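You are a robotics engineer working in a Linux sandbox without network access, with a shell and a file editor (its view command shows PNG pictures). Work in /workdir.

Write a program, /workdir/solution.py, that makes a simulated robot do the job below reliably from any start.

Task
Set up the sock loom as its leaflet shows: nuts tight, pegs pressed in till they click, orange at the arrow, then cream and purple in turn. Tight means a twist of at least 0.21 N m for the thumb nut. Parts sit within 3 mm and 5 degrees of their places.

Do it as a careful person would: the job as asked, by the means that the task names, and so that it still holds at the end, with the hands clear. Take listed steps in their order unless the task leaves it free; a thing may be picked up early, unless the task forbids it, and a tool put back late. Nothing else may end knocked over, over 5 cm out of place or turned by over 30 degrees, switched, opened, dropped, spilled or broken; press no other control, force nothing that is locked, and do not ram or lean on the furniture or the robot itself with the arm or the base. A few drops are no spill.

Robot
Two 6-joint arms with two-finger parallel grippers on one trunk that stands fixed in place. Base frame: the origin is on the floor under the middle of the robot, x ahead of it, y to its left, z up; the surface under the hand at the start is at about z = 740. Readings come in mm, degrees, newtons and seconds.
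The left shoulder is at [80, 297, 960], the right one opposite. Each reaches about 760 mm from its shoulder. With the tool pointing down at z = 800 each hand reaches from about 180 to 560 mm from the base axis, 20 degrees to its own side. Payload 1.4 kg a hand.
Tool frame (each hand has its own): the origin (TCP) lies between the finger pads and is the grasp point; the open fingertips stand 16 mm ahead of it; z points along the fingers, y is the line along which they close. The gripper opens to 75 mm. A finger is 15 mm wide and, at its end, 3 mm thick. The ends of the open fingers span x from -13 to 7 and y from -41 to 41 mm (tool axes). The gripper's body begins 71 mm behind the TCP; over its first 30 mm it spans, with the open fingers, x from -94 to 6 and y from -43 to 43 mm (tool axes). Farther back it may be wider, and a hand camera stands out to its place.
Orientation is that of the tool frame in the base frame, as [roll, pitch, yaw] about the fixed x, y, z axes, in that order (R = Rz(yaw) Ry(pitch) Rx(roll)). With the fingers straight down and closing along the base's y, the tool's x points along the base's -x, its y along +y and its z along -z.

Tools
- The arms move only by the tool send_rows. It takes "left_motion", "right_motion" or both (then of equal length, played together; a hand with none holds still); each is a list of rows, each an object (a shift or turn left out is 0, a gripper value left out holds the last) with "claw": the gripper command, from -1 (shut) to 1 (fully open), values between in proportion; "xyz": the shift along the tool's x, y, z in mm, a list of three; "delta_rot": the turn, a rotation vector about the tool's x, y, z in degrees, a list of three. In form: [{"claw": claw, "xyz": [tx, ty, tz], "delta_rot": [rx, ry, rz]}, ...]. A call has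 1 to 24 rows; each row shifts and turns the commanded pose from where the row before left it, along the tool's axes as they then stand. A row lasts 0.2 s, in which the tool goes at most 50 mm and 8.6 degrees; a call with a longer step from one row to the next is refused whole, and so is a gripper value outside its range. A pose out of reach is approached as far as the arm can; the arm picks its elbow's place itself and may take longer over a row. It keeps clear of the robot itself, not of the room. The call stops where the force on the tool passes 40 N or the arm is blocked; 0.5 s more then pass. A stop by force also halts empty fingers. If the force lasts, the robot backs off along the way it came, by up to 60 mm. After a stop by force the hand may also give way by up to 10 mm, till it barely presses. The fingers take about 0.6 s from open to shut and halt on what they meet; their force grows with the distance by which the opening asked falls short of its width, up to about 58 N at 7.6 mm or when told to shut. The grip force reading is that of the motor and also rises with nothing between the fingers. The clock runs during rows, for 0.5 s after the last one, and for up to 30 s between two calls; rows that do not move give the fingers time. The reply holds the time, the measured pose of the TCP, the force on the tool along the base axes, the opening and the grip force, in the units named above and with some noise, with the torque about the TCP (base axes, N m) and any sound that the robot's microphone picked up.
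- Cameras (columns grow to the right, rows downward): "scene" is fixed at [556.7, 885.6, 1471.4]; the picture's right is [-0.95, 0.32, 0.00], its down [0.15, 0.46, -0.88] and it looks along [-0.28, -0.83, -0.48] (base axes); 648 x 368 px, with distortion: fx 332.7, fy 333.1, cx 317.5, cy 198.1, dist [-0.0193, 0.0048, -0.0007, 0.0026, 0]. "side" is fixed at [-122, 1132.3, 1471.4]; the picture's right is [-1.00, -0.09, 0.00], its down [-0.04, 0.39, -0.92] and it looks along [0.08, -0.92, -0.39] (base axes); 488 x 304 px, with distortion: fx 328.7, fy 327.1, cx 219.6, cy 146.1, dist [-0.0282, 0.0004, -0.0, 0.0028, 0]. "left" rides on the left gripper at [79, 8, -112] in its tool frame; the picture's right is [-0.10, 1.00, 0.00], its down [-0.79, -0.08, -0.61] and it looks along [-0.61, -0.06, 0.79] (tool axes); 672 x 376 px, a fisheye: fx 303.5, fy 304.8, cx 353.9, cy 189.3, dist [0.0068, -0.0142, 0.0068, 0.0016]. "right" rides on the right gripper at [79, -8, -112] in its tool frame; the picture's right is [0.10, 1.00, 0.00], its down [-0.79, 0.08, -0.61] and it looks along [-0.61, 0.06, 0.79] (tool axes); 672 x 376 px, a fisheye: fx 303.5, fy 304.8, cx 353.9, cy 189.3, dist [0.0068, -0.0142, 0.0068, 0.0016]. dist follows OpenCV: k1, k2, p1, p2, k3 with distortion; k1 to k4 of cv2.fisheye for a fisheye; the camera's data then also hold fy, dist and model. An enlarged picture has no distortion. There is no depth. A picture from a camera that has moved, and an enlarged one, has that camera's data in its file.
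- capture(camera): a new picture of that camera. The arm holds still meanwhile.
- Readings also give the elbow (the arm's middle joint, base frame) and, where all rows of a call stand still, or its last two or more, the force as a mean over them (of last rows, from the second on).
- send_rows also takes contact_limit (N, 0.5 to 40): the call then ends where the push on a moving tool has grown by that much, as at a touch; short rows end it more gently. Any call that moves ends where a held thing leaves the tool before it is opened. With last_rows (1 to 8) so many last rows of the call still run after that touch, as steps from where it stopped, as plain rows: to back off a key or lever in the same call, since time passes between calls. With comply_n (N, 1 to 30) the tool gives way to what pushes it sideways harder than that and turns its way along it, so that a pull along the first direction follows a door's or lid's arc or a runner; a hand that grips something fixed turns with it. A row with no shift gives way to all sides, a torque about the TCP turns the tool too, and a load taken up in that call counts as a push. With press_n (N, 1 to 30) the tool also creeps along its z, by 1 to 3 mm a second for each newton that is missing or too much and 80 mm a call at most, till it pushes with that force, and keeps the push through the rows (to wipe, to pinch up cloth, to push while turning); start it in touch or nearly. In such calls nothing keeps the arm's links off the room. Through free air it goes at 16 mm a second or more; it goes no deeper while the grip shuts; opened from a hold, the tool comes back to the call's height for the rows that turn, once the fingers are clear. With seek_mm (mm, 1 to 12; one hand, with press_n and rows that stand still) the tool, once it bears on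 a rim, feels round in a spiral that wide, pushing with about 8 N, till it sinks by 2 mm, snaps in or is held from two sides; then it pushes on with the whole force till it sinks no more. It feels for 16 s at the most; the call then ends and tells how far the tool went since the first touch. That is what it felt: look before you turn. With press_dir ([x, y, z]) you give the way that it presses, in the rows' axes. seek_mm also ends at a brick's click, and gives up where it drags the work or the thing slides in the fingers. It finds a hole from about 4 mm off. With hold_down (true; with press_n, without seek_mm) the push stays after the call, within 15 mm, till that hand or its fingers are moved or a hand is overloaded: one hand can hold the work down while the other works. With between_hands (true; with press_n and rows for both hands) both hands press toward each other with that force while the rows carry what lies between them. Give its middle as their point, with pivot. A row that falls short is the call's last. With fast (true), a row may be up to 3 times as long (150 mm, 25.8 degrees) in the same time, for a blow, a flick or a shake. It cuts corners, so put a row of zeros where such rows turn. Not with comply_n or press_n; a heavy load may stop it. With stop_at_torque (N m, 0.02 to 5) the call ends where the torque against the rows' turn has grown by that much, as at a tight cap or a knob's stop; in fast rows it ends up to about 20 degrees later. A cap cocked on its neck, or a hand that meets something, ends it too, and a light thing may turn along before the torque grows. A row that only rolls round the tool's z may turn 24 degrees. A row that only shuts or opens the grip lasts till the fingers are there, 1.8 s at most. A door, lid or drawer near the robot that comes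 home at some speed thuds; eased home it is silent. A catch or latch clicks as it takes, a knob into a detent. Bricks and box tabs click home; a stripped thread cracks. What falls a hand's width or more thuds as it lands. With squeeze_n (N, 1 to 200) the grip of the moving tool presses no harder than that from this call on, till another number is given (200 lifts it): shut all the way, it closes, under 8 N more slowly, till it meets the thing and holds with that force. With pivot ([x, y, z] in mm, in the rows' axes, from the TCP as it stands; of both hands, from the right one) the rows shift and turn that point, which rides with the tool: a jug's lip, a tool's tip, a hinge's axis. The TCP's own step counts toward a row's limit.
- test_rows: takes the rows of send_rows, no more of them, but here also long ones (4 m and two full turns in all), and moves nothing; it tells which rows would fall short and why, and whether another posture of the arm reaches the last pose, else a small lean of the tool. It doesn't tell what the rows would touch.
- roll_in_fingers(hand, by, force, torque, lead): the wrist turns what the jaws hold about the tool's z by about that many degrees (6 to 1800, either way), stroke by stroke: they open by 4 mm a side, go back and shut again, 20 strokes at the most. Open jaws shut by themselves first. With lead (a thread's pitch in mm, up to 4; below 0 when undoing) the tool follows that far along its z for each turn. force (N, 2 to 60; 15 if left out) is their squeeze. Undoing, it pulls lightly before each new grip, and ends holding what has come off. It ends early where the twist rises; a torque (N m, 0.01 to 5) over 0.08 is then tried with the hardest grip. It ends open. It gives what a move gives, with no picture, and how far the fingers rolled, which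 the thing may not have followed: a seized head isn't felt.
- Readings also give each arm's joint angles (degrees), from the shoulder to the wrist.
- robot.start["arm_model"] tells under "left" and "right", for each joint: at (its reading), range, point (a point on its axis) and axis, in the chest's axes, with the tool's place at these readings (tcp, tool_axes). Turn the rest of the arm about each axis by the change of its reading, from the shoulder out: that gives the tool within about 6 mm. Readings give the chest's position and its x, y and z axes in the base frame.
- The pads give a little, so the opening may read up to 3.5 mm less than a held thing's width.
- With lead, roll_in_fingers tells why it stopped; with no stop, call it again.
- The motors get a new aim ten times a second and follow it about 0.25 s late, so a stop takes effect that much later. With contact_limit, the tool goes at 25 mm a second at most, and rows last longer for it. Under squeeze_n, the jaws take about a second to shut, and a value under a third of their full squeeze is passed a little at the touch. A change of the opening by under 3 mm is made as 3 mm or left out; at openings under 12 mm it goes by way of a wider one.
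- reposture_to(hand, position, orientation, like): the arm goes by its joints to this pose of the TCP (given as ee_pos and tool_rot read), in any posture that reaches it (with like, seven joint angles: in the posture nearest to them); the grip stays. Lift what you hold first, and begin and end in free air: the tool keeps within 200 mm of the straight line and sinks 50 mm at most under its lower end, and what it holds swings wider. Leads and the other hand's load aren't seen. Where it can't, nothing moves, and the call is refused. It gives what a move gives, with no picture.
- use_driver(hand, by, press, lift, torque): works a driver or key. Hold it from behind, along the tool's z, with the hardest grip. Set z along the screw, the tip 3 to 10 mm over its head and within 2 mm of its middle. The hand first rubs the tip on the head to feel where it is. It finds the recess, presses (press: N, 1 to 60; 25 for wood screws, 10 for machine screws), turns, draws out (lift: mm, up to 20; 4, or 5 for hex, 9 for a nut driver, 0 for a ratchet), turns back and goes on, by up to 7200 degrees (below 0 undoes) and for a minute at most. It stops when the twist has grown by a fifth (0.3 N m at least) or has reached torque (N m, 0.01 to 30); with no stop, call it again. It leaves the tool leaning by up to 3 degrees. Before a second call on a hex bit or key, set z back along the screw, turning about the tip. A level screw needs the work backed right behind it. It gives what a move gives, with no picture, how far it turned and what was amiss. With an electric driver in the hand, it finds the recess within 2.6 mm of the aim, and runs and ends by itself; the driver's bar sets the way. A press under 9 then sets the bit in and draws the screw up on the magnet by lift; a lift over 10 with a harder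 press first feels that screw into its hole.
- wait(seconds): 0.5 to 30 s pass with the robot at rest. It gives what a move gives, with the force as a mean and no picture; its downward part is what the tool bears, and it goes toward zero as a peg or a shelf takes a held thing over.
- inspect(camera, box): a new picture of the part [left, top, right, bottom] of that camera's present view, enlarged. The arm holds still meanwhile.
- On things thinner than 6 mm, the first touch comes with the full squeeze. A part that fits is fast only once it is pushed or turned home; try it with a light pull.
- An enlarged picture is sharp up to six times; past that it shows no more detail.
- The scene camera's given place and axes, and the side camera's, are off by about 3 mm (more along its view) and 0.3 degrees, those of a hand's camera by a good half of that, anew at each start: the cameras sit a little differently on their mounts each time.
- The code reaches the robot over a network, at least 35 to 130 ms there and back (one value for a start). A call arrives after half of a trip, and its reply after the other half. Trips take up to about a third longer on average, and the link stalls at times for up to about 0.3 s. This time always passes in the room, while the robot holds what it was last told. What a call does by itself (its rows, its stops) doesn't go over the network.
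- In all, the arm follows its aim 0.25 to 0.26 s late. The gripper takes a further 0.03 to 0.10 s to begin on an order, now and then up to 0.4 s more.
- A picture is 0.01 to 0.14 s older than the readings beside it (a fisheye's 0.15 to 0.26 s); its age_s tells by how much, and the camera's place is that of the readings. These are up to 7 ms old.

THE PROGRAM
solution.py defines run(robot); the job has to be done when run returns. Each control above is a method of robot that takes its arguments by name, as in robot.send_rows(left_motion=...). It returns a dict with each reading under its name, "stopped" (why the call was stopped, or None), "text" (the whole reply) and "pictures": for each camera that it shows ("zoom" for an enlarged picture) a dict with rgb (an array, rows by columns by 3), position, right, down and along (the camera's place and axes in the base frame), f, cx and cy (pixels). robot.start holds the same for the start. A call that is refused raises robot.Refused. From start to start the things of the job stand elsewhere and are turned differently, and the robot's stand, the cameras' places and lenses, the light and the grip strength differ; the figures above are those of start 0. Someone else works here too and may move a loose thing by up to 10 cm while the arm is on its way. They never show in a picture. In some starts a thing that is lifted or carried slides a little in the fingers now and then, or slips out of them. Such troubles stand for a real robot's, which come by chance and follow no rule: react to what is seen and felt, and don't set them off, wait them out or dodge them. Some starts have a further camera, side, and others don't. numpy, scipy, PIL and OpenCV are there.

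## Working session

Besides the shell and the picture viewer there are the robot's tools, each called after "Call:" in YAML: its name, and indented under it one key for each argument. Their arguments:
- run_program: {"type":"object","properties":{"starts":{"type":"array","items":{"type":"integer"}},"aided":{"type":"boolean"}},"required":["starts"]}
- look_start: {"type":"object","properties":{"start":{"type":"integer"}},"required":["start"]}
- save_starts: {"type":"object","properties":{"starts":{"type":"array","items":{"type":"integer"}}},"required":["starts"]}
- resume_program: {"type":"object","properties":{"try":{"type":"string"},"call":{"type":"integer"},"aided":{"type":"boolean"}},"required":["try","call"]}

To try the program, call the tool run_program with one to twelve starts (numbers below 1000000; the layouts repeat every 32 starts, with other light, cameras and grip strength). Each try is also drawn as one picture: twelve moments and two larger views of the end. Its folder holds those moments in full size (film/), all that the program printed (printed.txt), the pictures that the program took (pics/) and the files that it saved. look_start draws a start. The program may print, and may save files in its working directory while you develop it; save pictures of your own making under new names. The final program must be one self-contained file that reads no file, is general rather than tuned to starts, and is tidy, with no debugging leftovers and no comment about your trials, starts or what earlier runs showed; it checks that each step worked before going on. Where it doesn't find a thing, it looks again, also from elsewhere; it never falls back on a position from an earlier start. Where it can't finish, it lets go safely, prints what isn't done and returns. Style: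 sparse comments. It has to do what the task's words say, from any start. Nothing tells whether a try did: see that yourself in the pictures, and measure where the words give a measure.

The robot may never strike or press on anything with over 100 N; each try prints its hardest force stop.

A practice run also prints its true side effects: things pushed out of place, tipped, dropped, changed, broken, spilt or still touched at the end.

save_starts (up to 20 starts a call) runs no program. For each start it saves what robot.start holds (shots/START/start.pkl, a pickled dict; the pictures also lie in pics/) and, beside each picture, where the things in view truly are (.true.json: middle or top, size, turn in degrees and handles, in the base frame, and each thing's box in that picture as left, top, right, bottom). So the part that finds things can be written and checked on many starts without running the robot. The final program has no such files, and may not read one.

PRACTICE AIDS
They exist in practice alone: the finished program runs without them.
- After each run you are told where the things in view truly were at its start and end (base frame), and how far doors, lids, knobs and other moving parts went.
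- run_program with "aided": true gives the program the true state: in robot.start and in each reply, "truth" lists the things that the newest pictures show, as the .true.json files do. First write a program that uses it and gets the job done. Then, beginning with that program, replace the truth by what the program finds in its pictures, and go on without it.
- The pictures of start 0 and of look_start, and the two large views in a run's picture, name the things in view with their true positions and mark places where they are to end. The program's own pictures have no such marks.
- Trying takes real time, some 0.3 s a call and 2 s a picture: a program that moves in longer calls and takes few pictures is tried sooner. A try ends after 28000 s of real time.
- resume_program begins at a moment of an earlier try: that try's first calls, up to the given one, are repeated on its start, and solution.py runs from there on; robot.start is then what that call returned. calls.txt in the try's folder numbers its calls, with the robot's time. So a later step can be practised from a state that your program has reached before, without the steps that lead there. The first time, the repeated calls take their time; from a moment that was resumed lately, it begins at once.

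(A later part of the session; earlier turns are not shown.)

View /workdir/v/a.png

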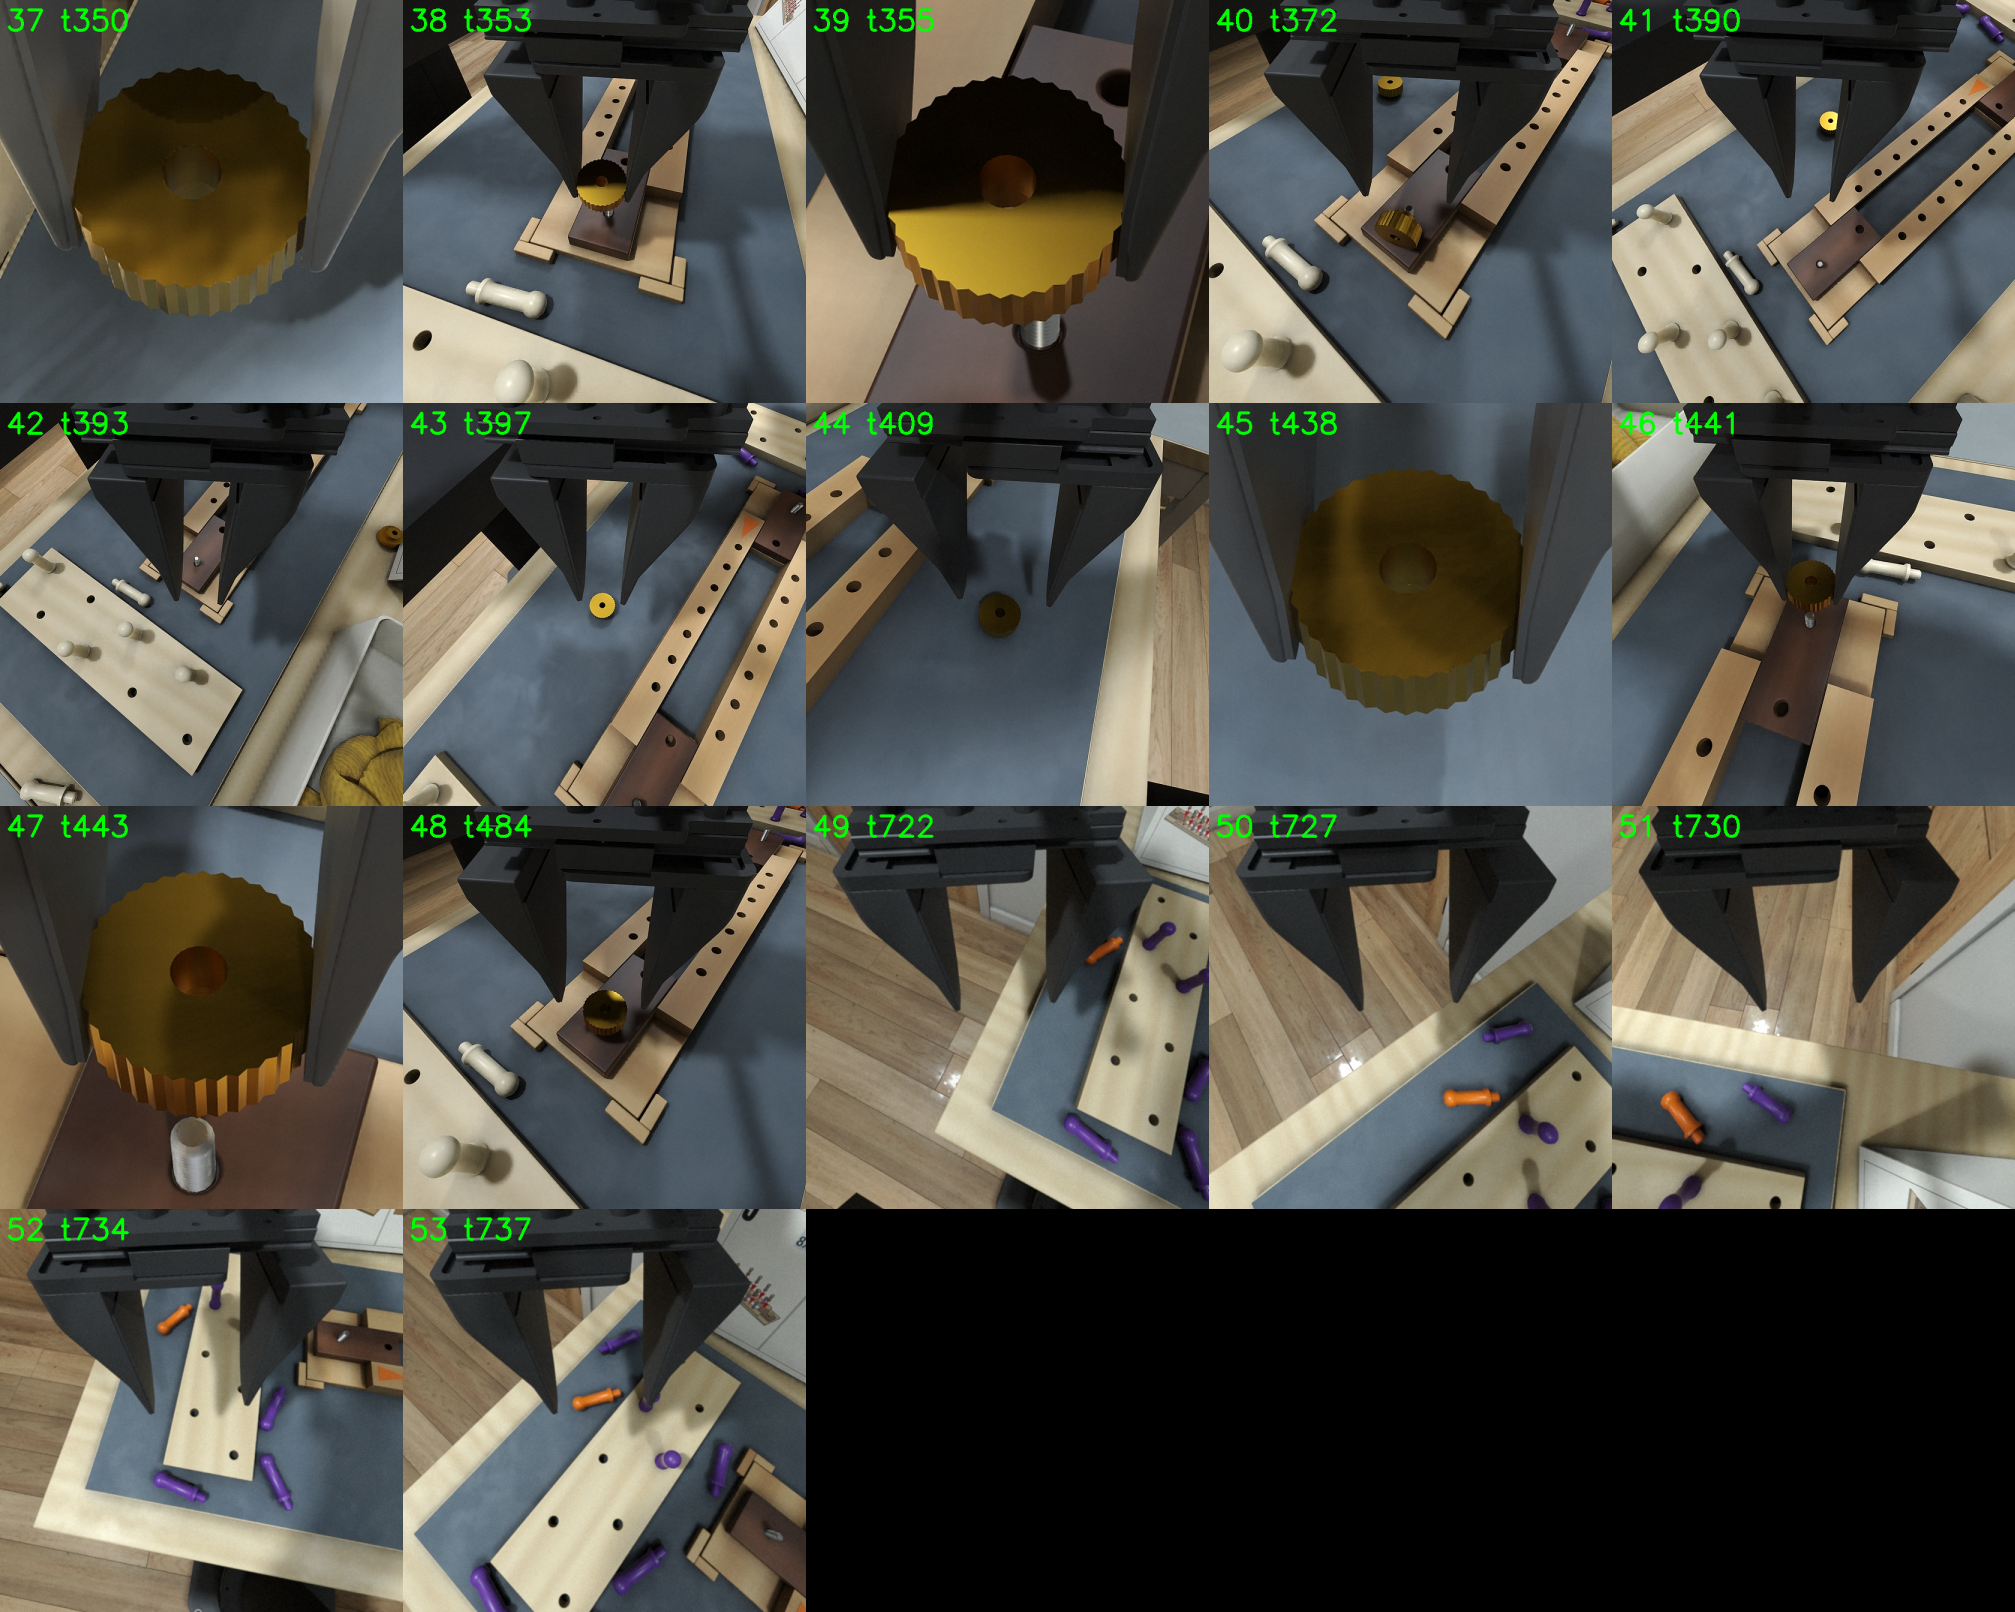

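```bash
cd /workdir && cat src/f_plan.py; sed -n 28,164p src/b_world.py
```

```text
# ---------------------------------------------------------------- planning

LEANS = np.arange(-45.0, 66, 5)
PEG_LEANS = np.arange(-5.0, 51, 5)
PEG_PAD = np.array([0.0, 0, 9])
HOVER, HOVER_OPENING = 34.0, 48.0
WALLS = np.array([edge for box in RACKS + RAILS[:1] + [MAT] for edge in list(rim(*box))[::3]
                  if min(floor_at(edge[:3] - 2 * edge[3:] + d * np.cross(UP, edge[3:])) for d in (-12, 12)) == box[4]
                  and floor_at(edge[:3] + 3 * edge[3:]) < box[4] - 10 and on_table(edge[:3], 20)])
Grasp = namedtuple('Grasp', 'p R flush opening width dip by_head cost')


def penalty(value, bad, good, slack=0.0):
    return np.where(value < bad - slack, np.inf, 10 * (np.maximum(good - value, 0) / (good - bad)) ** 2)


def effort(arm, p, R, opening, lifts=(4, 12, 26), stretch=1.3, target=None):
    """The cost of lowering the hand to each of these poses; endless where it is out of reach, blocked or pinches a bystander."""
    cost, gap, opening = np.full(len(p), np.inf), np.full(len(p), np.inf), np.broadcast_to(opening, len(p))
    ok = np.nonzero(norm((p - apply(R, TCP) - arm.base())[:, :2], axis=1) < 620)[0]
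    if len(ok):
        q, high = arm.joints(p[ok], R[ok]), arm.joints(p[ok] + HOVER * UP, R[ok])
        margin = np.minimum(arm.margin(q), arm.margin(high) + 3)
        cost[ok] = np.maximum(penalty(margin, 2, 12), stretch * penalty(q[:, 2], 36, 82, 3 + 2 * arm.daring))
        ok, q, high = (v[np.isfinite(cost[ok])] for v in (ok, q, high))
        gap[ok] = np.minimum(arm.leeway(q, opening[ok]), arm.leeway(high, np.maximum(opening[ok], HOVER_OPENING)))
        ok = ok[opening[ok] < 40]
        bystanders = [t for t in arm.things if t.standing() and t is not target]
        gap[ok] = np.minimum(gap[ok], bead_gap(place(p[ok], R[ok], FINGER[::2] * [1, 0, 1]), bystanders, STUDS[:0]).min(-1))
    for lift in (None,) + lifts:
        ok = np.nonzero(np.isfinite(cost) & (gap > 0.3 - arm.daring))[0]
        for k in np.split(ok, range(150, len(ok), 150)) if len(ok) else ():
            found = arm.clearance(p[k] + (lift or 0) * UP, R[k], opening[k])
            gap[k] = np.minimum(gap[k], 3.5 + 2 * found if lift is None else found)
    return cost + penalty(gap, 0.3, 4.5, arm.daring)


def pad_point(lean, height, shift=0.0):
    """The spot on the pads that lies this high above the fingertips' lowest corner."""
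    x = np.interp(lean, (-45, 0, 45), (-6, -0.5, 1.9)) + shift
    a = np.radians(lean)
    return np.stack([x, 0 * x, 16 - (height - np.where(lean > 0, 6 - x, x + 7) * np.abs(np.sin(a))) / np.cos(a)], -1)


def swing(held):
    """The lean of the tool at which the held peg hangs straight down."""
    return np.degrees(np.arctan2(-held.R[0, 2], -held.R[2, 2]))


def grasps(thing, direct):
    """Ways to take the thing: those from which it can be fitted, or all. It turns flush with the pads as they shut."""
    frame, centre, around, twists = thing.R, thing.p, range(-180, 180, 15), (-35, -20, 0, 20, 35)
    if thing.standing():
        rows = [grid([0], around, [0], PEG_LEANS, [0], (23, 31), [8], [0], [13.3])]
    elif thing.kind == 'peg':
        across = unit(np.cross(thing.R[:, 2], UP))
        frame = np.array([-thing.R[:, 2], across, np.cross(across, thing.R[:, 2])]).T
        rows = [grid([0], (0, 180), [0], LEANS, (-10, 0, 10), (20, 27), (5.8, 4.4), [0], [13.3])]
        if not direct:
            rows += [grid([along], [yaw], twists, LEANS[1::2], (-18, 0, 18), (19, 26, 38), (6, 4.4), [0], [10.5])
                     for along, yaw in ((16, 0), (21, 180))]
            rows += [grid([along], [yaw], [0], LEANS[1::2], (-36, -27, 27, 36), (17, 21), (6, 4.4), [0], [10.5])
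                     for along, yaw in ((16, 0), (21, 180))]
            rows += [grid([19.8], (90, -90), (-8, 0, 8), LEANS, [0], (59, 67), (6, 4.4), (-3, 0, 3), [51.2])]
    elif thing.kind == 'bridge':
        centre = thing.at(0, 0, -6)
        rows = [grid((-6, 4, 14, 24), (0, 180), [0], LEANS, [0], (51, 60), (4.5, 3), [0], [42.6])]
        if not direct:
            rows += [grid((-10, 5, 20, 35, 50), (0, 180), twists, LEANS[1::2], [0], (51, 60, 75), (4.5, 3), [0], [42.6]),
                     grid((-10, 20, 50), (0, 180), twists, LEANS[1::2], (-9, 9), (51, 60, 72), (7, 5.5), [0], [42.6])]
    else:
        centre = thing.at(0, 0, -5)
        rows = [grid([0], around, [0], LEANS[4:-2], [0], (36, 45), [6.5], [0], [26.8])]
    rows = np.hstack(rows)
    skew, opening, width = np.radians(np.abs(rows[2])), rows[5], rows[8]
    along, yaw, twist, lean, side, opening, height, shift, width = rows[:, opening > width / np.cos(skew) + 16 * np.tan(skew) + 4]
    slope = np.abs(np.sin(np.radians(side)))
    R, flush = frame @ tool(yaw + twist, lean, side), frame @ tool(yaw, lean, side * (thing.kind == 'peg'))
    pad = pad_point(lean, height - opening / 2 * slope, shift)
    if thing.standing():
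        pad[:] = PEG_PAD
    cost = ((lean - 10) / 25) ** 2 + 0.25 * np.abs(side) + 1.5 * (np.minimum(height.max(), 6) - height).clip(0) + (twist / 12) ** 2
    p = centre + along[:, None] * frame[:, 0] - apply(R, pad)
    return Grasp(p, R, flush, opening, width, (opening - width) / 2 * slope, width == 13.3, cost + 0.4 * np.abs(shift))


def some(grasp, which):
    return Grasp(*(values[which] for values in grasp))


def apart(grasp, p, R):
    """How unlike the pose each grasp is; 1 is about 10 mm or 10 degrees."""
    return norm(grasp.p - p, axis=-1) / 10 + norm(grasp.R - R, axis=(-2, -1)) * 4


def in_hand(thing, grasp):
    turn = grasp.R @ grasp.flush.T
    middle = grasp.p + grasp.R @ PEG_PAD
    return thing.moved(middle + turn @ (thing.p - middle), turn @ thing.R).within(grasp.p, grasp.R)


def lever(R, head):
    """How far a peg held by its head stands out sideways from the wrist."""
    return norm(apply(R, TCP + head + 74 * UP)[..., :2], axis=-1)


def insertions(arm, holes, head, leans):
    """Costs and yaws, by hole and lean, of pressing in a peg held by its head; a long lever strains the wrist."""
    k, lean, off = grid(range(len(holes)), leans, range(-60, 61, 12))
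    hole = np.array(holes)[k.astype(int)]
    yaw = heading(hole - arm.base()) + off
    R = tool(yaw, lean)
    cost = effort(arm, hole - PEG_COLLAR * UP - apply(R, head), R, 25, (0, 14)) + (lever(R, head) / 55) ** 2 + (off / 40) ** 2
    cost, yaw = (v.reshape(len(holes), len(leans), -1) for v in (cost + penalty(lean, -12, 10), yaw))
    return cost.min(2), np.take_along_axis(yaw, cost.argmin(2)[..., None], 2)[..., 0]


def swipe_costs(costs):
    """Costs by lean where the lean comes from a swipe, and so is some degrees off."""
    padded = np.pad(costs, 1, constant_values=np.inf)
    return costs + 0.5 * np.minimum(np.maximum(padded[:-2], padded[2:]) - np.minimum(costs, 99), 12).clip(0)


def seated(colour, spot):
    if colour == 'brown':
        return Thing('bridge', colour, spot - 14 * UP, rot('z', -90 * np.sign(spot[1])))
    return Thing('nut', colour, spot + 7.5 * UP, np.eye(3)) if colour == 'brass' else peg_in(spot, colour)


def seatings(colour, stud):
    """Poses in which a bridge or nut is set onto a stud. A bridge goes in with its near edge first, which also saves reach."""
    thing = seated(colour, stud)
    if thing.kind == 'bridge':
        return [(thing.p + 1.5 * UP, rot('y', -4) @ thing.R)]
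    return [(thing.p, rot('z', yaw)) for yaw in range(0, 360, 30)]


def fitter(arm, colour, places):
    """Gives the function that tells the cost of getting a thing from each grasp into the best of these places."""
    def rigid(thing, grasp):
        costs = []
        for p, R in (seating for stud in places for seating in seatings(colour, stud)):
            turn = R @ thing.R.T
            costs.append(effort(arm, p + (grasp.p - thing.p) @ turn.T, turn @ grasp.R, grasp.opening, (4, 14)))
        return np.min(costs, 0)

    def swung(thing, grasp):
        way = -thing.R[:, 2] @ grasp.R
        b = np.degrees(np.arctan2(way[:, 0], way[:, 2]))
        as_is = np.interp(b, PEG_LEANS, by_lean.clip(0, 999), 999, 999)
        swiped = (swipe_costs(by_lean) + 4 + (np.abs(b[:, None] - PEG_LEANS) / 50) ** 2).min(1)
        return np.minimum(np.where(as_is < 99, as_is, np.inf), swiped + penalty(np.minimum(b + 100, 112 - b), 0, 30))

    if colour not in PEG_COLOURS:
        return rigid
    by_lean = insertions(arm, places, PEG_PAD, PEG_LEANS)[0].min(0)
    return swung


def strokes(arm, top):
    """The longest run of hand poses in which the arm can turn a nut clockwise, and the pads' spot on it."""
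    best, yaws = (0, None, None), heading(top - arm.base()) + np.arange(110, -111, -10)
    for lean in range(0, 41, 5):
        R, pad = tool(yaws, lean), pad_point(lean, 6.5)
        fine = np.r_[False, effort(arm, top - 5 * UP - R @ pad, R, 42, (4,), 0.7) < 6, False]
        for start, end in np.nonzero(np.diff(fine))[0].reshape(-1, 2):
            merit = min(end - start - 1, 18) * (1 - lean / 70)
            if merit > best[0]:
                best = merit, R[start:end], pad
    return best


def plan_swipe(arm, goal):
    """A path on which a wall swings the lightly held peg towards the goal lean; returns it with the swing it gives."""
    b = swing(arm.held)
    s = np.sign(goal - b)
    k, lean = grid(range(len(WALLS)), np.arange(-60, 66, 5))
    first, last = s * (lean - b), np.maximum(s * (lean - goal), -22)
    k, lean, first, last = (v[(first < 56) & (first > last + 2) & (first > -10)] for v in (k.astype(int), lean, first, last))
    tip, out = WALLS[k, :3] - 8 * UP, WALLS[k, 3:]
    R = tool(heading(-s * out), lean)

    def hand(angle, pick=slice(None)):
        a = np.radians(angle)[:, None]
        off = np.where(a > 0, 4 * np.cos(a), 4 / np.cos(a) - 7 * np.tan(a))
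        return tip[pick] + (off - PEG_TIP * np.sin(a)) * out[pick] - PEG_TIP * np.cos(a) * UP - R[pick] @ arm.held.p

    room = np.min([bead_gap(tip + d * out + 0.6 * d * UP, arm.things) for d in (4, 16, 28)], 0)
    cost = penalty(room, 9, 16) + (first.clip(30) - 30) ** 2 / 120 + 0.25 * (last - s * (lean - goal)) + (last.clip(None, 0) / 14) ** 2
    cost += 3 * (tip[:, 2] < MAT_Z) + norm(tip - arm.pose()[0], axis=1) / 150
    for p in (hand(first) + 7 * out, hand(last), hand((first + last) / 2)):
        ok = np.isfinite(cost)
        cost[ok] += effort(arm, p[ok], R[ok], 26, (0,)) / 2
    if not np.isfinite(cost).any():
        raise Trouble('no wall is in reach to swing the peg against')
    k = cost.argmin()
    angles = np.linspace(first[k], last[k], int((first[k] - last[k]) / 5) + 2)
    return hand(angles, k), R[k], out[k], lean[k] - s * last[k] - b


def resting(held, by_head):
    """An orientation of the tool for laying the thing down, and the thing's pose in the hand once it lies."""
    if held.kind != 'peg':
        return held.R.T, held
    if abs(held.R[1, 2]) > 0.7:
        return tool(0, 20), held
    b = swing(held)
    way = 1 if b < 5 else -1
    lean = b + 90 * way
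    if by_head:
        lean = np.clip(15, *sorted((lean, b + 45 * way)))
    return tool(0, lean), held.swung(lean - 90 * way - b)


def rests(arm, held, by_head, opening):
    """Free spots on the mat where the arm can lay down what it holds: costs, hand poses and the thing as it lies."""
    R, held = resting(held, by_head)
    spots = np.hstack([grid(range(-175, -79, 24), range(-216, 217, 27), [MAT_Z]), grid((-150, -100, -50, 0), (-375, 375), [MAT_Z])]).T
    k, yaw = grid(range(len(spots)), range(0, 360, 20))
    R = rot('z', yaw) @ R
    p = spots[k.astype(int)] - apply(R, held.middle())
    spheres = held.beads()
    P = place(p, R, spheres[:, :3])
    lowest = place(p, R, hand_points(opening, arm.shell))[..., 2].min(1)
    lift = np.maximum(MAT_Z + 0.3 - (P[..., 2] - spheres[:, 3]).min(1), MAT_Z + 0.8 - lowest)
    p, P = p + lift[:, None] * UP, P + lift[:, None, None] * UP
    room = (np.minimum(box_gap(P, GROUND[2:]), bead_gap(P, arm.things)) - spheres[:, 3]).min(1)
    to_edge = np.c_[P[..., 0].min(1) - MAT[0], MAT[3] - np.abs(P[..., 1]).max(1)]
    rolling = np.abs(np.cross(R @ held.R[:, 2], UP))[:, :2] + 1e-6
    cost = penalty(np.minimum(room, to_edge.min(1)), 5, 20) / 2 + penalty((to_edge / rolling).min(1), 5, 80)
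    ok = np.isfinite(cost)
    cost[ok] += effort(arm, p[ok], R[ok], opening)
    return cost, p, R, held

def block(x0, x1, y0, y1, top, bottom):
    return np.stack(grid((x0, x1), (y0, y1), (bottom, top)), -1)


# Convex pieces. A peg's origin is its head's middle, with z towards the head; a bridge's is the top of its stud hole,
# with x towards its peg hole; a nut's is the middle of its top.
PEG_TIP, PEG_COLLAR, HEAD, HOLE_SPAN = -45.8, -35.8, 6.5, 54.0
SHAPES = {
    'peg': [lathe((PEG_TIP, 3), (-44.6, 4.05), (PEG_COLLAR, 4.05)), lathe((PEG_COLLAR, 7.5), (-33.3, 7.5), (-31.3, 5.85)),
            lathe((-31.3, 5.85), (-6.3, 5.5)), lathe((-6.3, 5.5), (-3.8, HEAD), (3.7, HEAD), (5.6, 4.2), (6.2, 0.3))],
    'bridge': [block(-26, 66, -21.5, 21.5, 0, -12)],
    'nut': [lathe((-10, 13.85), (0, 13.85)), lathe((-15, 7), (-10, 7))]}


def beads(start, end, radius, count):
    return np.c_[np.linspace(start, end, count), np.full(count, radius)]


BEADS = {
    'peg': np.vstack([beads((0, 0, 0), (0, 0, -34), 7.2, 2), beads((0, 0, -7), (0, 0, -27), 5.8, 5), beads((0, 0, -42), 0, 4, 1)]),
    'bridge': np.vstack([beads((-20, y, -6), (60, y, -6), 6.5, 11) for y in (-15, 0, 15)]),
    'nut': np.c_[lathe((-7.5, 7))[::3], np.full(8, 7.5)]}


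class Thing:
    def __init__(self, kind, colour, p, R, score=1.0, seen=1.0, refused=()):
        self.kind, self.colour, self.p, self.R = kind, colour, np.array(p, float), R
        self.score, self.seen, self.refused = score, seen, refused
        self.fixed, self.trust, self.plain = False, 1, False

    def moved(self, p, R):
        return Thing(self.kind, self.colour, p, R, self.score, self.seen, self.refused)

    def swung(self, degrees):
        return self.moved(self.p, rot('y', degrees) @ self.R)

    def carried(self, p, R):
        return self.moved(p + R @ self.p, R @ self.R)

    def within(self, p, R):
        return self.moved(R.T @ (self.p - p), R.T @ self.R)

    def standing(self):
        return self.kind == 'peg' and self.R[2, 2] > 0.8

    def doubtful(self):
        return self.trust < 2 and not self.standing()

    def at(self, *local):
        return self.p + self.R @ local

    def middle(self):
        return self.at(*{'peg': (0, 0, -19.8), 'bridge': (20, 0, -6), 'nut': (0, 0, -7)}[self.kind])

    def foot(self):
        return self.at(0, 0, {'peg': PEG_TIP, 'bridge': -12, 'nut': -15}[self.kind])

    def beads(self):
        return np.c_[place(self.p, self.R, BEADS[self.kind][:, :3]), BEADS[self.kind][:, 3]]


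def floor_at(P):
    x, y = P[..., :1], P[..., 1:2]
    over = (x >= GROUND[:, 0]) & (x <= GROUND[:, 1]) & (y >= GROUND[:, 2]) & (y <= GROUND[:, 3])
    return np.where(over, GROUND[:, 4], TABLE_Z).max(-1)


def on_table(P, inset):
    return (P[..., 0] > -240 + inset) & (P[..., 0] < 230 - inset) & (P[..., 1] > -520 + inset) & (P[..., 1] < 450 - inset)


def over_loom(P, margin=0):
    return np.all(np.abs(P[..., :2]) < np.array([50, 205]) + margin, -1)


def rim(x0, x1, y0, y1, top):
    """Points along the free edges of a box's top, each with its outward normal."""
    corners = np.array([(x0, y0, top), (x1, y0, top), (x1, y1, top), (x0, y1, top)])
    for a, b in zip(corners, np.roll(corners, -1, 0)):
        out = np.cross(unit(b - a), UP)
        yield from (np.r_[P, out] for P in np.linspace(a, b, int(norm(b - a) / 8) + 2)[1:-1] if floor_at(P + 3 * out) < top)


EDGES = np.array([edge for box in RACKS + RAILS + PLATES[:2] + [MAT] for edge in rim(*box)])


def box_gap(P, boxes):
    x, y, z = P[..., :1], P[..., 1:2], P[..., 2:]
    d = [np.maximum(boxes[:, 0] - x, x - boxes[:, 1]), np.maximum(boxes[:, 2] - y, y - boxes[:, 3]), z - boxes[:, 4]]
    outside = np.sqrt(sum(np.maximum(v, 0) ** 2 for v in d))
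    return (outside + np.minimum(np.maximum(np.maximum(d[0], d[1]), d[2]), 0)).min(-1)


def bead_gap(P, things, studs=STUDS):
    spheres = np.vstack([np.zeros((0, 4))] + [beads(s - 3 * UP, s - 19 * UP, 3.5, 5) for s in studs] + [t.beads() for t in things])
    gap = np.full(P.shape[:-1], 40.0)
    low = P[..., 2] < spheres[:, 2].max(initial=0) + 47
    if low.any():
        Q = P[low]
        near = spheres[np.all((spheres[:, :2] > Q[:, :2].min(0) - 47) & (spheres[:, :2] < Q[:, :2].max(0) + 47), 1)]
        squares = (Q ** 2).sum(1)[:, None] - 2 * Q @ near[:, :3].T + (near[:, :3] ** 2).sum(1)
        gap[low] = (np.sqrt(np.abs(squares)) - near[:, 3]).min(1, initial=40.0)
    return gap


def finger(heights):
    """Corners of the finger's cross-sections, with y measured outwards from its pad."""
    z = np.asarray(heights, float)
    back = np.interp(z, (-60, -51, -46, -33, 0, 16), (-97, -97, -75, -50, -20, -7))
    thick = np.interp(z, (-50, -12, 0, 16), (22, 7, 4.7, 2.5))
    return np.vstack([np.c_[6 + (back - 6) * a, thick * b, z] for a in (0, 0.5, 1) for b in (0, 1)])


FINGER = np.vstack([finger((16, 11, 5, -2, -10, -21, -33, -46, -55)), finger((-16, -27, -40, -48.5))[16:]])
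HOUSING = np.vstack([block(-97, 6, -45, 45, -58, -100), block(-45, 6, -20, 20, -62, -100),
                     np.stack(grid((-97, -80), range(-33, 34, 11), [-62]), -1)])
CAMERA_ROOM = block(73, 99, -20, 20, -100, -127)
FINGER_OUTLINE = np.array([(6.3, 7.2, -13.7), (6.3, 5, -1.7), (6.3, 2.3, 14.3), (6.3, 0, 14.3), (-6.9, 0, 14.3), (-19.6, 0, -1.7)])


def hand_points(opening, camera=CAMERA_ROOM):
    sides = np.repeat([1, -1, 0], [len(FINGER), len(FINGER), len(HOUSING) + len(camera)])
    return np.vstack([FINGER, FINGER * [1, -1, 1], HOUSING, camera]) + np.multiply.outer(opening, np.outer(sides, [0, 0.5, 0]))


def camera_mount(hand):
    s = SIDE[hand]
    axes = np.array([[-0.0975 * s, 0.9952, 0], [-0.7867, -0.077 * s, -0.6126], [-0.6097, -0.0597 * s, 0.7903]])
    return np.array([79.05, 7.77 * s, -112.4]), expm(logm(axes.T))


def camera_shell(hand):
    cube = np.stack(grid(*[(-13, 0, 13)] * 3), -1)
    return place(np.array([84, 8 * SIDE[hand], -115.0]), camera_mount(hand)[1], cube[cube.any(1)])
```

```bash
cd /workdir && cat src/e_arm.py; cat t56.py
```

```text
# ---------------------------------------------------------------- arms

BAND = np.array([0.45, 1.2, 1.05, 0.9, 1.0, 0.8])
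LAG = np.array([0.42, 0.07, 0.05, 0.06, 0.17, 0.12])
STIFFNESS = np.array([80.0, 80, 80, 10, 10, 10])
JITTER = np.array([0.1, 0.13, 0.13, 0.13, 0.15, 0.15])
SLOP = np.array([0.07, 0.05, 0.05, 0.08, 0.12, 0.15])
SUBSETS = np.array([[k >> j & 1 for j in range(6)] for k in range(1, 64)], bool)
WIDE = (170, 20, 540, 300)
CLEAR_FIT = 0.7
BERTH = 28.0  # kept from everything at speed, where the soft joints stray from their path
PARK = np.array([-25.0, -8, 100, 72, 90, 0])


def to_rows(p, R, goals):
    """Rows through the goal poses, and where they end; the robot rounds rows, so each makes up for the one before."""
    rows = []
    for goal_p, goal_R in zip(*goals):
        shift, turn = np.round((goal_p - p) @ R, 1), np.round(np.degrees(logm(R.T @ goal_R)), 2)
        p, R = p + R @ shift, R @ expm(np.radians(turn))
        rows.append({'xyz': shift.tolist(), 'delta_rot': turn.tolist()})
    return rows, (p, R)


class Arm:
    """One arm: learns its own errors from pictures, and leads each joint's command by its friction band."""

    def __init__(self, robot, hand, things, backdrop):
        self.robot, self.hand, self.things, self.backdrop = robot, hand, things, backdrop
        self.errors, self.cov = np.zeros(len(ERROR_SD)), np.diag(ERROR_SD ** 2)
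        self.slop = np.zeros(6)
        self.edge = np.array([-BAND, BAND]) * (1 + LAG)
        self.mount, self.shell = camera_mount(hand), camera_shell(hand)
        self.cmd, self.held, self.heard, self.casts = None, None, '', [np.zeros(2)]
        self.daring = 0.0
        self.read(robot.start, True)

    def listen(self, reply):
        self.heard += ' '.join(line for line in reply['text'].split('\n') if 'heard' in line)
        return reply

    def read(self, reply, halted=False):
        h = self.hand
        q = ik(h, np.array(reply[h + '_ee_pos']), Rotation.from_euler('xyz', reply[h + '_tool_rot'], degrees=True).as_matrix())
        coarse = np.delete(np.array(reply[h + '_joint angles'], float), 2)
        self.motor = q if np.all(np.abs(q - coarse) < 0.5) else coarse
        if halted:
            self.cmd, self.aim = self.motor, fk(h, self.motor)
        self.q = self.motor + LAG * np.clip(self.motor - self.cmd, -BAND, BAND)
        self.opening, self.twist, self.clock = reply[h + '_width'], reply[h + '_torque'][2], reply['time_s']
        self.listen(reply)

    def pose(self, q=None):
        return true_pose(self.hand, (self.q if q is None else q) + self.slop, self.errors)

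    def joints(self, p, R):
        q = np.broadcast_to(self.q, np.shape(p)[:-1] + (6,))
        for _ in range(5):
            (true_p, true_R), (read_p, read_R) = self.pose(q), fk(self.hand, q)
            turn = read_R @ np.swapaxes(true_R, -1, -2)
            q = ik(self.hand, read_p + apply(turn, p - true_p), turn @ R)
        return q

    def base(self):
        return foot(self.hand) + self.errors[ORIGIN] - LOOM_GUESS

    def margin(self, q):
        return np.minimum((q - Q_LO) * [1, 1, 0.5, 1, 1, 1], Q_HI - q).min(-1)

    def clearance(self, p, R, opening=None):
        P = place(p, R, hand_points(self.opening if opening is None else opening, self.shell))
        trunk = box_gap(P - self.base() + foot(self.hand), TRUNK)
        return np.min([box_gap(P, GROUND), self.backdrop.gap(P) - 2, trunk - 4, bead_gap(P, self.things)], 0).min(-1)

    def leeway(self, q, opening):
        """How far the hand, as the joints read it, is from where the robot shuns its own plate and shoulder."""
        p, R = fk(self.hand, q)
        gap, near = np.full(len(q), 40.0), p[:, 0] < 350
        P = place(p[near], R[near], hand_points(np.broadcast_to(opening, len(q))[near]))
        shoulder = norm(np.maximum(P - foot(self.hand), [-np.inf, -np.inf, 0]), axis=-1) - 66
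        gap[near] = np.minimum(box_gap(P, TRUNK + [0, 9, -12, 12, 12]), shoulder).min(-1)
        return gap

    def load_clearance(self, p, R):
        if self.held is None:
            return np.full(np.shape(p)[:-1], np.inf)
        spheres = self.held.beads()
        P = place(p, R, spheres[:, :3])
        return (np.min([box_gap(P, GROUND), self.backdrop.gap(P), bead_gap(P, self.things)], 0) - spheres[:, 3]).min(-1)

    # -- moving

    def sync(self):
        """Makes the commanded pose the measured one, unless the robot refuses that."""
        p, R = fk(self.hand, self.motor)
        angles = Rotation.from_matrix(R).as_euler('xyz', degrees=True)
        with contextlib.suppress(self.robot.Refused):
            reply = self.robot.reposture_to(hand=self.hand, position=p.tolist(), orientation=angles.tolist())
            self.cmd, self.aim = self.motor, (p, R)
            self.read(reply)

    def play(self, commands, rest=3, claw=None, learn=False, slack=7, **options):
        commands = np.vstack([self.cmd, commands])
        fine, before = [], self.q
        for a, b in zip(commands, commands[1:]):
            P, R = fk(self.hand, np.linspace(a, b, 9))
            shift, turn = norm(np.diff(P, axis=0), axis=1), np.degrees(norm(logm(R[1:] @ R[:-1].transpose(0, 2, 1)), axis=1))
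            pace = max(8 * shift.max() / (30 if self.held else 42), turn.max(), np.abs(b - a).max() / 12)
            fine += list(np.linspace(a, b, int(pace) + 2)[1:])
        fine = np.array(fine + [commands[-1]] * rest)
        for part in np.split(fine, range(24, len(fine), 24)):
            rows, aim = to_rows(*self.aim, fk(self.hand, part))
            if claw is not None:
                rows[0]['claw'], claw = float(np.clip(claw / 37.5 - 1, -1, 1)), None
            reply = self.robot.send_rows(**{self.hand + '_motion': rows}, **options)
            self.cmd, self.aim = part[-1], aim
            halt = reply['stopped'] or 'out of reach' in reply['text'] and 'the pose is out of reach'
            self.read(reply, bool(halt))
            if halt:
                self.sync()
                raise Trouble(halt)
        lead, moved = self.cmd - self.q, self.q - before
        if np.abs(lead).max() > slack:
            self.sync()
            raise Trouble('the arm fell short of its aim')
        for edge, way in zip(self.edge, (-1, 1)):
            free = (moved * way > 0.25) & (lead * way > 0.4 * BAND) & (lead * way < 2 * BAND)
            edge += 0.3 * learn * free * (lead - edge)

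    def follow(self, path, strain=0.0, **options):
        lead, last, commands = np.clip(self.cmd - self.q, *1.3 * self.edge), self.q, []
        for q, extra in zip(path, np.broadcast_to(strain, np.shape(path))):
            moving = np.abs(q - last) > 0.15
            lead = np.where(moving, np.where(q > last, self.edge[1], self.edge[0]), lead)
            last = np.where(moving, q, last)
            commands.append(np.clip(last + lead + extra, Q_LO - [0, 0, 3, 0, 0, 0], Q_HI))
        self.play(commands, learn=not np.any(strain), **options)

    def line(self, p, R=None, step=15, **options):
        p0, R0 = self.pose()
        turn = np.zeros(3) if R is None else logm(R0.T @ R)
        count = int(max(norm(p - p0) / step, np.degrees(norm(turn)) / 6)) + 1
        t = np.arange(1, count + 1)[:, None] / count
        self.follow(self.joints(p0 + (p - p0) * t, R0 @ expm(turn * t)), **options)

    def raised(self, q, height):
        """The joint angles this much higher; a high way also leads out from the shoulder, to give the wrist room."""
        p, R = self.pose(q)
        out = (p - self.base()) * [1, 1, 0]
        up = self.joints(p + height * (UP + 0.7 * unit(out) * (height > 100 and norm(out) < 250)), R)
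        return up if self.margin(up) > 0 else q - np.array([0, 1, 0, -0.4, 0, 0]) * height / 7

    def travel(self, goal, **options):
        """Goes to these joint angles on the lowest way that keeps the hand and its load clear."""
        def room(path):
            p, R = self.pose(path)
            return np.min([self.clearance(p, R), self.load_clearance(p, R), self.leeway(path, self.opening) + BERTH - 8], 0)

        best, ends = None, np.minimum(room(np.array([self.q, goal])), 20)
        for first, second in ((0, 0), (25, 0), (0, 25), (25, 25), (60, 25), (25, 60), (60, 60), (110, 110), (170, 170)):
            up, over = self.raised(self.q, first), self.raised(goal, second)
            path = np.vstack([np.linspace(a, b, 16) for a, b in ((self.q, up), (up, over), (over, goal))])
            wanted = np.minimum(BERTH, (ends - 2 + 0.8 * norm(path[:, None] - [self.q, goal], axis=2)).min(1))
            spare = (room(path) - wanted).min()
            if best is None or spare > best[0]:
                under_way = up + (over - up) / 10  # the friction is made up for from here on
                best = spare, [up] * bool(first) + [under_way] + [over] * bool(second) + [goal]
            if spare > 0:
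                break
        self.follow(best[1], **options)

    def miss(self, p, R, point):
        now_p, now_R = self.pose()
        return np.r_[p + R @ point - now_p - now_R @ point, np.degrees(logm(R @ now_R.T))]

    def jacobian(self, point):
        """How the tool's point shifts and turns for a degree of each joint."""
        P, A = self.pose(self.q + 0.1 * np.eye(7, 6, -1))
        P = P + A @ point
        return np.hstack([P[1:] - P[0], np.degrees(logm(A[1:] @ A[0].T))]).T * 10

    def settle(self, p, R, point=np.zeros(3), tol=0.8, weights=(1, 1, 1, 0.4, 0.4, 0.4), tries=6):
        """Nudges as few joints as will do until the tool's point is within tol of its goal."""
        weights = np.array(weights, float)
        for _ in range(tries):
            miss = self.miss(p, R, point) * weights
            if norm(miss[:3]) < tol and norm(miss[3:]) < 1.5 * tol:
                break
            J = self.jacobian(point) * weights[:, None]
            B = J * SUBSETS[:, None]
            back = B.transpose(0, 2, 1)
            steps = apply(np.linalg.inv(back @ B + 0.01 * np.eye(6)), back @ miss)
            lead = self.cmd - self.q
            taut = lead * np.sign(steps) > 0.55 * BAND
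            scatter = ((B * (JITTER * np.where(taut, 1.0, 1.5))[:, None]) ** 2).sum((1, 2))
            cost = ((miss - steps @ J.T) ** 2).sum(1) + scatter
            k = cost.argmin()
            if cost[k] > miss @ miss:
                break
            edge = np.where(steps[k] > 0, self.edge[1], self.edge[0])
            edge = np.where(taut[k], np.where(np.abs(steps[k]) < 0.6, lead, (lead + edge) / 2), edge).clip(*1.3 * self.edge)
            count = int(np.abs(J @ steps[k])[:3].max() / 6) + 1
            t = np.arange(1, count + 1)[:, None] / count
            self.play(np.where(SUBSETS[k], self.q + edge + steps[k] * t, self.cmd), rest=2, learn=True)
        return self.miss(p, R, point)

    def strain(self, point, force):
        """How far the commands must lead the joints for the tool's point to bear this force."""
        moments = force @ np.degrees(self.jacobian(point)[:3]) / 1000
        return np.degrees(moments / STIFFNESS)

    def push(self, point, force, sway=0.0):
        """Presses the tool's point down; with a sway it also tugs the held peg's head to and fro, to work it in."""
        def with_friction(lead):
            return lead + np.clip(lead / 0.5, -1, 1) * BAND

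        rocking = np.zeros((1, 6))
        if sway:
            tugs = rot('z', 157.5 * np.arange(10))[..., 0] * sway * np.r_[[1] * 8, 0.6, 0.3][:, None]
            rocking = np.vstack([rocking, with_friction(self.strain(self.held.p, tugs)).repeat(2, 0), rocking])
        self.play(self.motor + with_friction(self.strain(point, -force * UP)) + rocking, rest=2, slack=40)

    def rise(self, height, step=6):
        self.line(self.pose()[0] + height * UP, step=step)

    def grip(self, opening, squeeze=200):
        self.play([self.cmd], rest=1, claw=opening, squeeze_n=squeeze)

    def draws_out(self, gently=True):
        """Lifts the held thing off the loom by stages. The loom lies loose: where it comes along, the hand goes back down."""
        for _ in range(6):
            if self.tip()[2] > (RAIL_Z if self.held.kind == 'peg' else STUD_Z) - 3:
                break
            before, (p, R) = self.look(), self.pose()
            P = self.tip() * [1, 1, 0] + np.stack(grid(range(-50, 51), range(-50, 51), [RAIL_Z]), -1)
            P = P[over_loom(P, 4) & before.sees(P) & ~hidden(before, P, [self.held.carried(p, R)], 5)]
            for height in [8] if gently else range(8, 25, 4):
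                with contextlib.suppress(Trouble):
                    self.line(p + height * UP, R, step=2)
                if self.pose()[0][2] > p[2] + 5:
                    break
            old, new = (cv2.GaussianBlur(view.slopes(), (0, 0), 2) for view in (before, self.picture(WIDE)))
            misfit = [np.abs(sample(new, before.project(P - z * UP)) - sample(old, before.project(P))).sum() for z in range(12)]
            if np.argmin(misfit) < 3:
                self.line(p, R, step=2)
                return False
        self.rise(18, step=3)
        return True

    def tip(self):
        p, R = self.pose()
        return p + R @ self.held.foot()

    def upright(self, R):
        """The orientation nearest to R in which the held thing's axis is vertical."""
        axis = R @ self.held.R[:, 2]
        return expm(unit(np.cross(axis, UP) + 1e-9) * np.arccos(min(axis[2], 1.0))) @ R

    # -- looking

    def picture(self, box):
        reply = self.listen(self.robot.inspect(camera=self.hand, box=[int(v) for v in box]))
        return View(reply['pictures']['zoom'], self.mount, self.opening)

    def look(self):
        view = self.picture(WIDE)
        self.locate(view)
        self.casts += view.cast() if view.holes and not self.held else []
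        view.balance(np.median(self.casts, 0))
        return view

    def zoom(self, points, pad=12):
        """An enlarged view of these points of the scene, placed as the last look placed the arm."""
        p, R = self.pose()
        lens = self.robot.start['pictures'][self.hand]
        X = ((points - p) @ R - self.mount[0]) @ self.mount[1]
        off = norm(X[:, :2], axis=1, keepdims=True) + 1e-9
        uv = X[:, :2] / off * np.arctan2(off, X[:, 2:]) * lens['f'] + [lens['cx'], lens['cy']]
        half = np.maximum(np.ptp(uv, axis=0) / 2 + pad * lens['f'] / X[:, 2].min(), (50, 40))
        middle = (uv.min(0) + uv.max(0)) / 2
        box = np.clip(np.r_[middle - half, middle + half], 0, lens['rgb'].shape[1::-1] * 2)
        view = self.picture(box.astype(int))
        view.pos, view.axes = p + R @ self.mount[0], R @ self.mount[1]
        view.balance(np.median(self.casts, 0))
        return view

    def measure(self, swings=(0,), depth_sd=0.2, view=None):
        """Finds how the held thing lies in the fingers, trying it swung by these angles about the closing line."""
        (p, R), held = self.pose(), self.held
        guesses = [held]
        if len(swings) > 1 and held.kind == 'peg':
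            guesses += [held.moved(held.p, expm(np.cross(held.R[:, 2], [0, side, 0])) @ held.R) for side in (-0.12, 0.12)]
            guesses += [held.moved(held.p + [x, 0, z], held.R) for x, z in ((4, 0), (-4, 0), (4, -4), (-4, -4), (-4, 4), (4, 4))]
        elif len(swings) > 1:
            guesses += [held.moved(held.p - drop * R[2] * [1, 0, 1], held.R) for drop in (4, 8)]
        guesses = [guess.swung(swing).carried(p, R) for swing in swings for guess in guesses]
        view = view or self.zoom(np.vstack([guess.beads()[:, :3] for guess in guesses]), 14)
        sight = unit(held.p - self.mount[0])
        shifts = R @ (2 * np.eye(3) + (depth_sd - 2) * np.outer(sight, sight))
        turns = R * ((4, 12, 4) if held.kind == 'peg' else (2, 4, 2))
        fits = [trace(view, guess, shifts, turns, (5, 3, 1.5, 0.8, 0.5, 0.4)) for guess in guesses]
        found = max(fits, key=lambda t: t.score - 0.1 * norm(t.R[:, 2] - R @ held.R[:, 2]))
        if found.score > CLEAR_FIT:
            self.held = found.within(p, R)
        return found.score

    def locate(self, view):
        """Places the view by the kit's holes and corrects the arm's errors with it (iterated Kalman update)."""
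        count = len(self.errors)
        prior = np.r_[self.errors, np.zeros(6)]
        cov = np.diag(np.r_[np.zeros(count), SLOP ** 2])
        cov[:count, :count] = self.cov + np.diag(BOARD_DRIFT ** 2)

        def linearise(x):
            X = x + 0.01 * np.eye(count + 7, count + 6, -1)
            p, R = true_pose(self.hand, self.q + X[:, count:], X[:, :count])
            pos, axes = p + R @ self.mount[0], R @ self.mount[1]
            view.pos, view.axes = pos[0], axes[0]
            return np.hstack([pos[1:] - pos[0], logm(axes[1:] @ axes[0].T)]).T / 0.01

        G, x = linearise(prior), prior
        spots, post = dark_spots(view), G @ cov @ G.T
        score, pairs = match_holes(view, 2 * post, spots)
        if len(spots) >= 5 and 2 * len(pairs) < len(spots):
            shoved = cov + np.diag(np.r_[40 * BOARD_DRIFT, np.zeros(6)] ** 2)
            other = match_holes(view, G @ shoved @ G.T, spots)
            if other[0] > score + 15 and len(other[1]) >= 5:
                cov, (score, pairs) = shoved, other
        seen, holes = np.array(pairs if score > 12 else [], int).reshape(-1, 2).T
        for reach in (0, 0, 0, 0, 4, 2.5, 1.2, 0.8):
            J, r = hole_misfit(view, spots[seen, :2], HOLES[holes])
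            Je, re = edge_misfit(view, post, reach) if reach else (J[:0], r[:0])
            C, d, step = G @ cov @ G.T, G @ (x - prior), np.zeros(6)
            for width in (2 * reach, reach, reach / 2, 0):
                weight = 1 / (1 + ((re - Je @ step) / max(width, 0.6)) ** 2) ** 2
                A, b = J.T @ J + Je.T * weight @ Je, J.T @ r + Je.T * weight @ re
                pull = np.linalg.solve(np.eye(6) + A @ C, b + A @ d)
                step = C @ pull - d
            x, gain = prior + cov @ G.T @ pull, np.linalg.solve(np.eye(6) + A @ C, A)
            post, shrink = C - C @ gain @ C, cov @ G.T @ gain @ G @ cov
            G = linearise(x)
        view.holes, view.cov = len(holes), post
        self.errors, self.slop, self.cov = x[:count], x[count:], (cov - (shrink + shrink.T) / 2)[:count, :count]

    def align_camera(self, views):
        """Finds where the camera sits on its mount from the outline of the open fingers, which all views share."""
        edges = np.median([view.slopes() / (view.slopes() + 0.1) for view in views], 0).astype(np.float32)
        side = np.vstack([np.linspace(a, b, 8)[1:-1] for a, b in zip(FINGER_OUTLINE, FINGER_OUTLINE[1:])]) + [0, self.opening / 2, 0]
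        points, view, shift = np.vstack([side, side * [1, -1, 1]]), views[0], np.zeros(3)
        view.pos, view.axes = self.mount
        for step in (1.2, 0.4, 0.12):
            trials = shift + step * np.stack(grid(*[range(-4, 5)] * 3), -1)
            shift = trials[sample(edges, view.project(points - trials[:, None])).mean(1).argmax()]
        self.mount = self.mount[0] + shift, self.mount[1]
        self.errors[AT_TOOL] -= shift

    def viewpoint(self, target, distance, rng):
        yaw, lean, side = grid(np.arange(-135, 136, 15), np.arange(-24, 49, 8), (-30, -15, 0, 15, 30))
        R = tool(yaw, lean, side)
        sight = unit([-0.3, 0, 1])
        p = target - R @ (self.mount[0] + distance * sight)
        q = self.joints(p, R)
        slant = np.degrees(np.arccos(-(R @ sight)[:, 2]))
        cost = slant + 0.1 * np.abs(q - self.q).max(1) + 0.2 * np.abs(side) + rng.uniform(0, 5, len(q))
        order = [k for k in np.argsort(cost) if self.margin(q[k]) > 4][:150]
        clear = np.nonzero(self.clearance(p[order], R[order]) > 16)[0] if order else []
        return q[order[clear[0]]] if len(clear) else None

    def calibrate(self):
        s = SIDE[self.hand]
        views = []
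        for x, y in ((-70, 190), (-70, 110), (-130, 220), (-30, 260), (-130, 120)):
            self.line(np.array([x, s * y, 950.0]), tool(0, 10), step=40)
            views.append(self.look())
            if views[-1].holes >= 7:
                break
        else:
            raise Trouble('the loom is not to be seen')
        for (x, y, z), yaw, lean, side in (((-40, 130, 880), -40, 25, 0), ((-70, 260, 870), 10, 10, 15), ((-10, 240, 870), 60, 30, -10)):
            q = self.joints(np.array([x, s * y, z], float), tool(s * yaw, lean, s * side))
            self.travel(np.clip(q, Q_LO + [0, 0, 15, 3, 3, 3], Q_HI - 3))
            views.append(self.look())
        self.align_camera(views)


# rebuild views.pkl for a clean run from its pictures
import sys,pickle,glob,types,json,cv2,numpy as np
sys.path.insert(0,'v');import sol_mod as S
from t55 import pics
start=pickle.load(open(sorted(glob.glob('shots/*/start.pkl'))[0],'rb'))
run=sys.argv[1];P=pics(run);job=S.Job(types.SimpleNamespace(start=start))
if len(sys.argv)>2: P=P[:int(sys.argv[2])]
S.SLOP=np.array([.2,.1,.1,.1,.2,.2])
side=np.vstack([np.linspace(a,b,12)[1:-1] for a,b in zip(S.FINGER_OUTLINE,S.FINGER_OUTLINE[1:])])
out=open(f'runs/{run}/views.pkl','wb')
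for n,d in enumerate(P):
    if abs(d['f']-P[0]['f'])>25: continue
    d['rgb']=cv2.imread(d['file'])[...,::-1]
    v=S.View(d,S.camera_mount('left'),75);e=v.slopes();e=cv2.dilate((e/(e+.1)).astype(np.float32),np.ones((5,5),np.uint8));best=(-1,)
    for arm in job.arms:
        v.pos,v.axes=arm.mount
        for o in range(0,76,1):
            pts=side+[0,o/2,0];pts=np.vstack([pts,pts*[1,-1,1]])
            s=S.sample(e,v.project(pts)).mean()
            if s>best[0]: best=(s,arm,o)
    s,arm,o=best
    m=S.camera_mount(arm.hand);A=S.expm(S.logm(np.array([d['right'],d['down'],d['along']]).T));R=A@m[1].T;p=np.array(d['position'])-R@m[0]
    arm.q=arm.motor=arm.cmd=S.ik(arm.hand,p,R);arm.opening=o
    arm.picture=lambda box:S.View(d,arm.mount,o)
    v=arm.look()
    arm.vs=getattr(arm,'vs',[])+[v]*(len(getattr(arm,'vs',[]))<5)
    if len(arm.vs)==4: arm.opening=75;arm.align_camera(arm.vs)
    pickle.dump(dict(n=n,tag='t%d'%d['t'],t=d['t'],hand=arm.hand,f=d['f'],cx=d['cx'],cy=d['cy'],pos=v.pos,axes=v.axes,tool=arm.pose(),opening=o,holes=v.holes,tint=np.median(arm.casts,0),mount=arm.mount,things=[],held=None,cov=v.cov,errors=arm.errors,q=arm.q,cmd=arm.q,motor=arm.q),out)
    if n<30: print(n,arm.hand,o,'%.2f'%s,v.holes,np.median(arm.casts,0).round(2),end=' | ')
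    del d['rgb']
```

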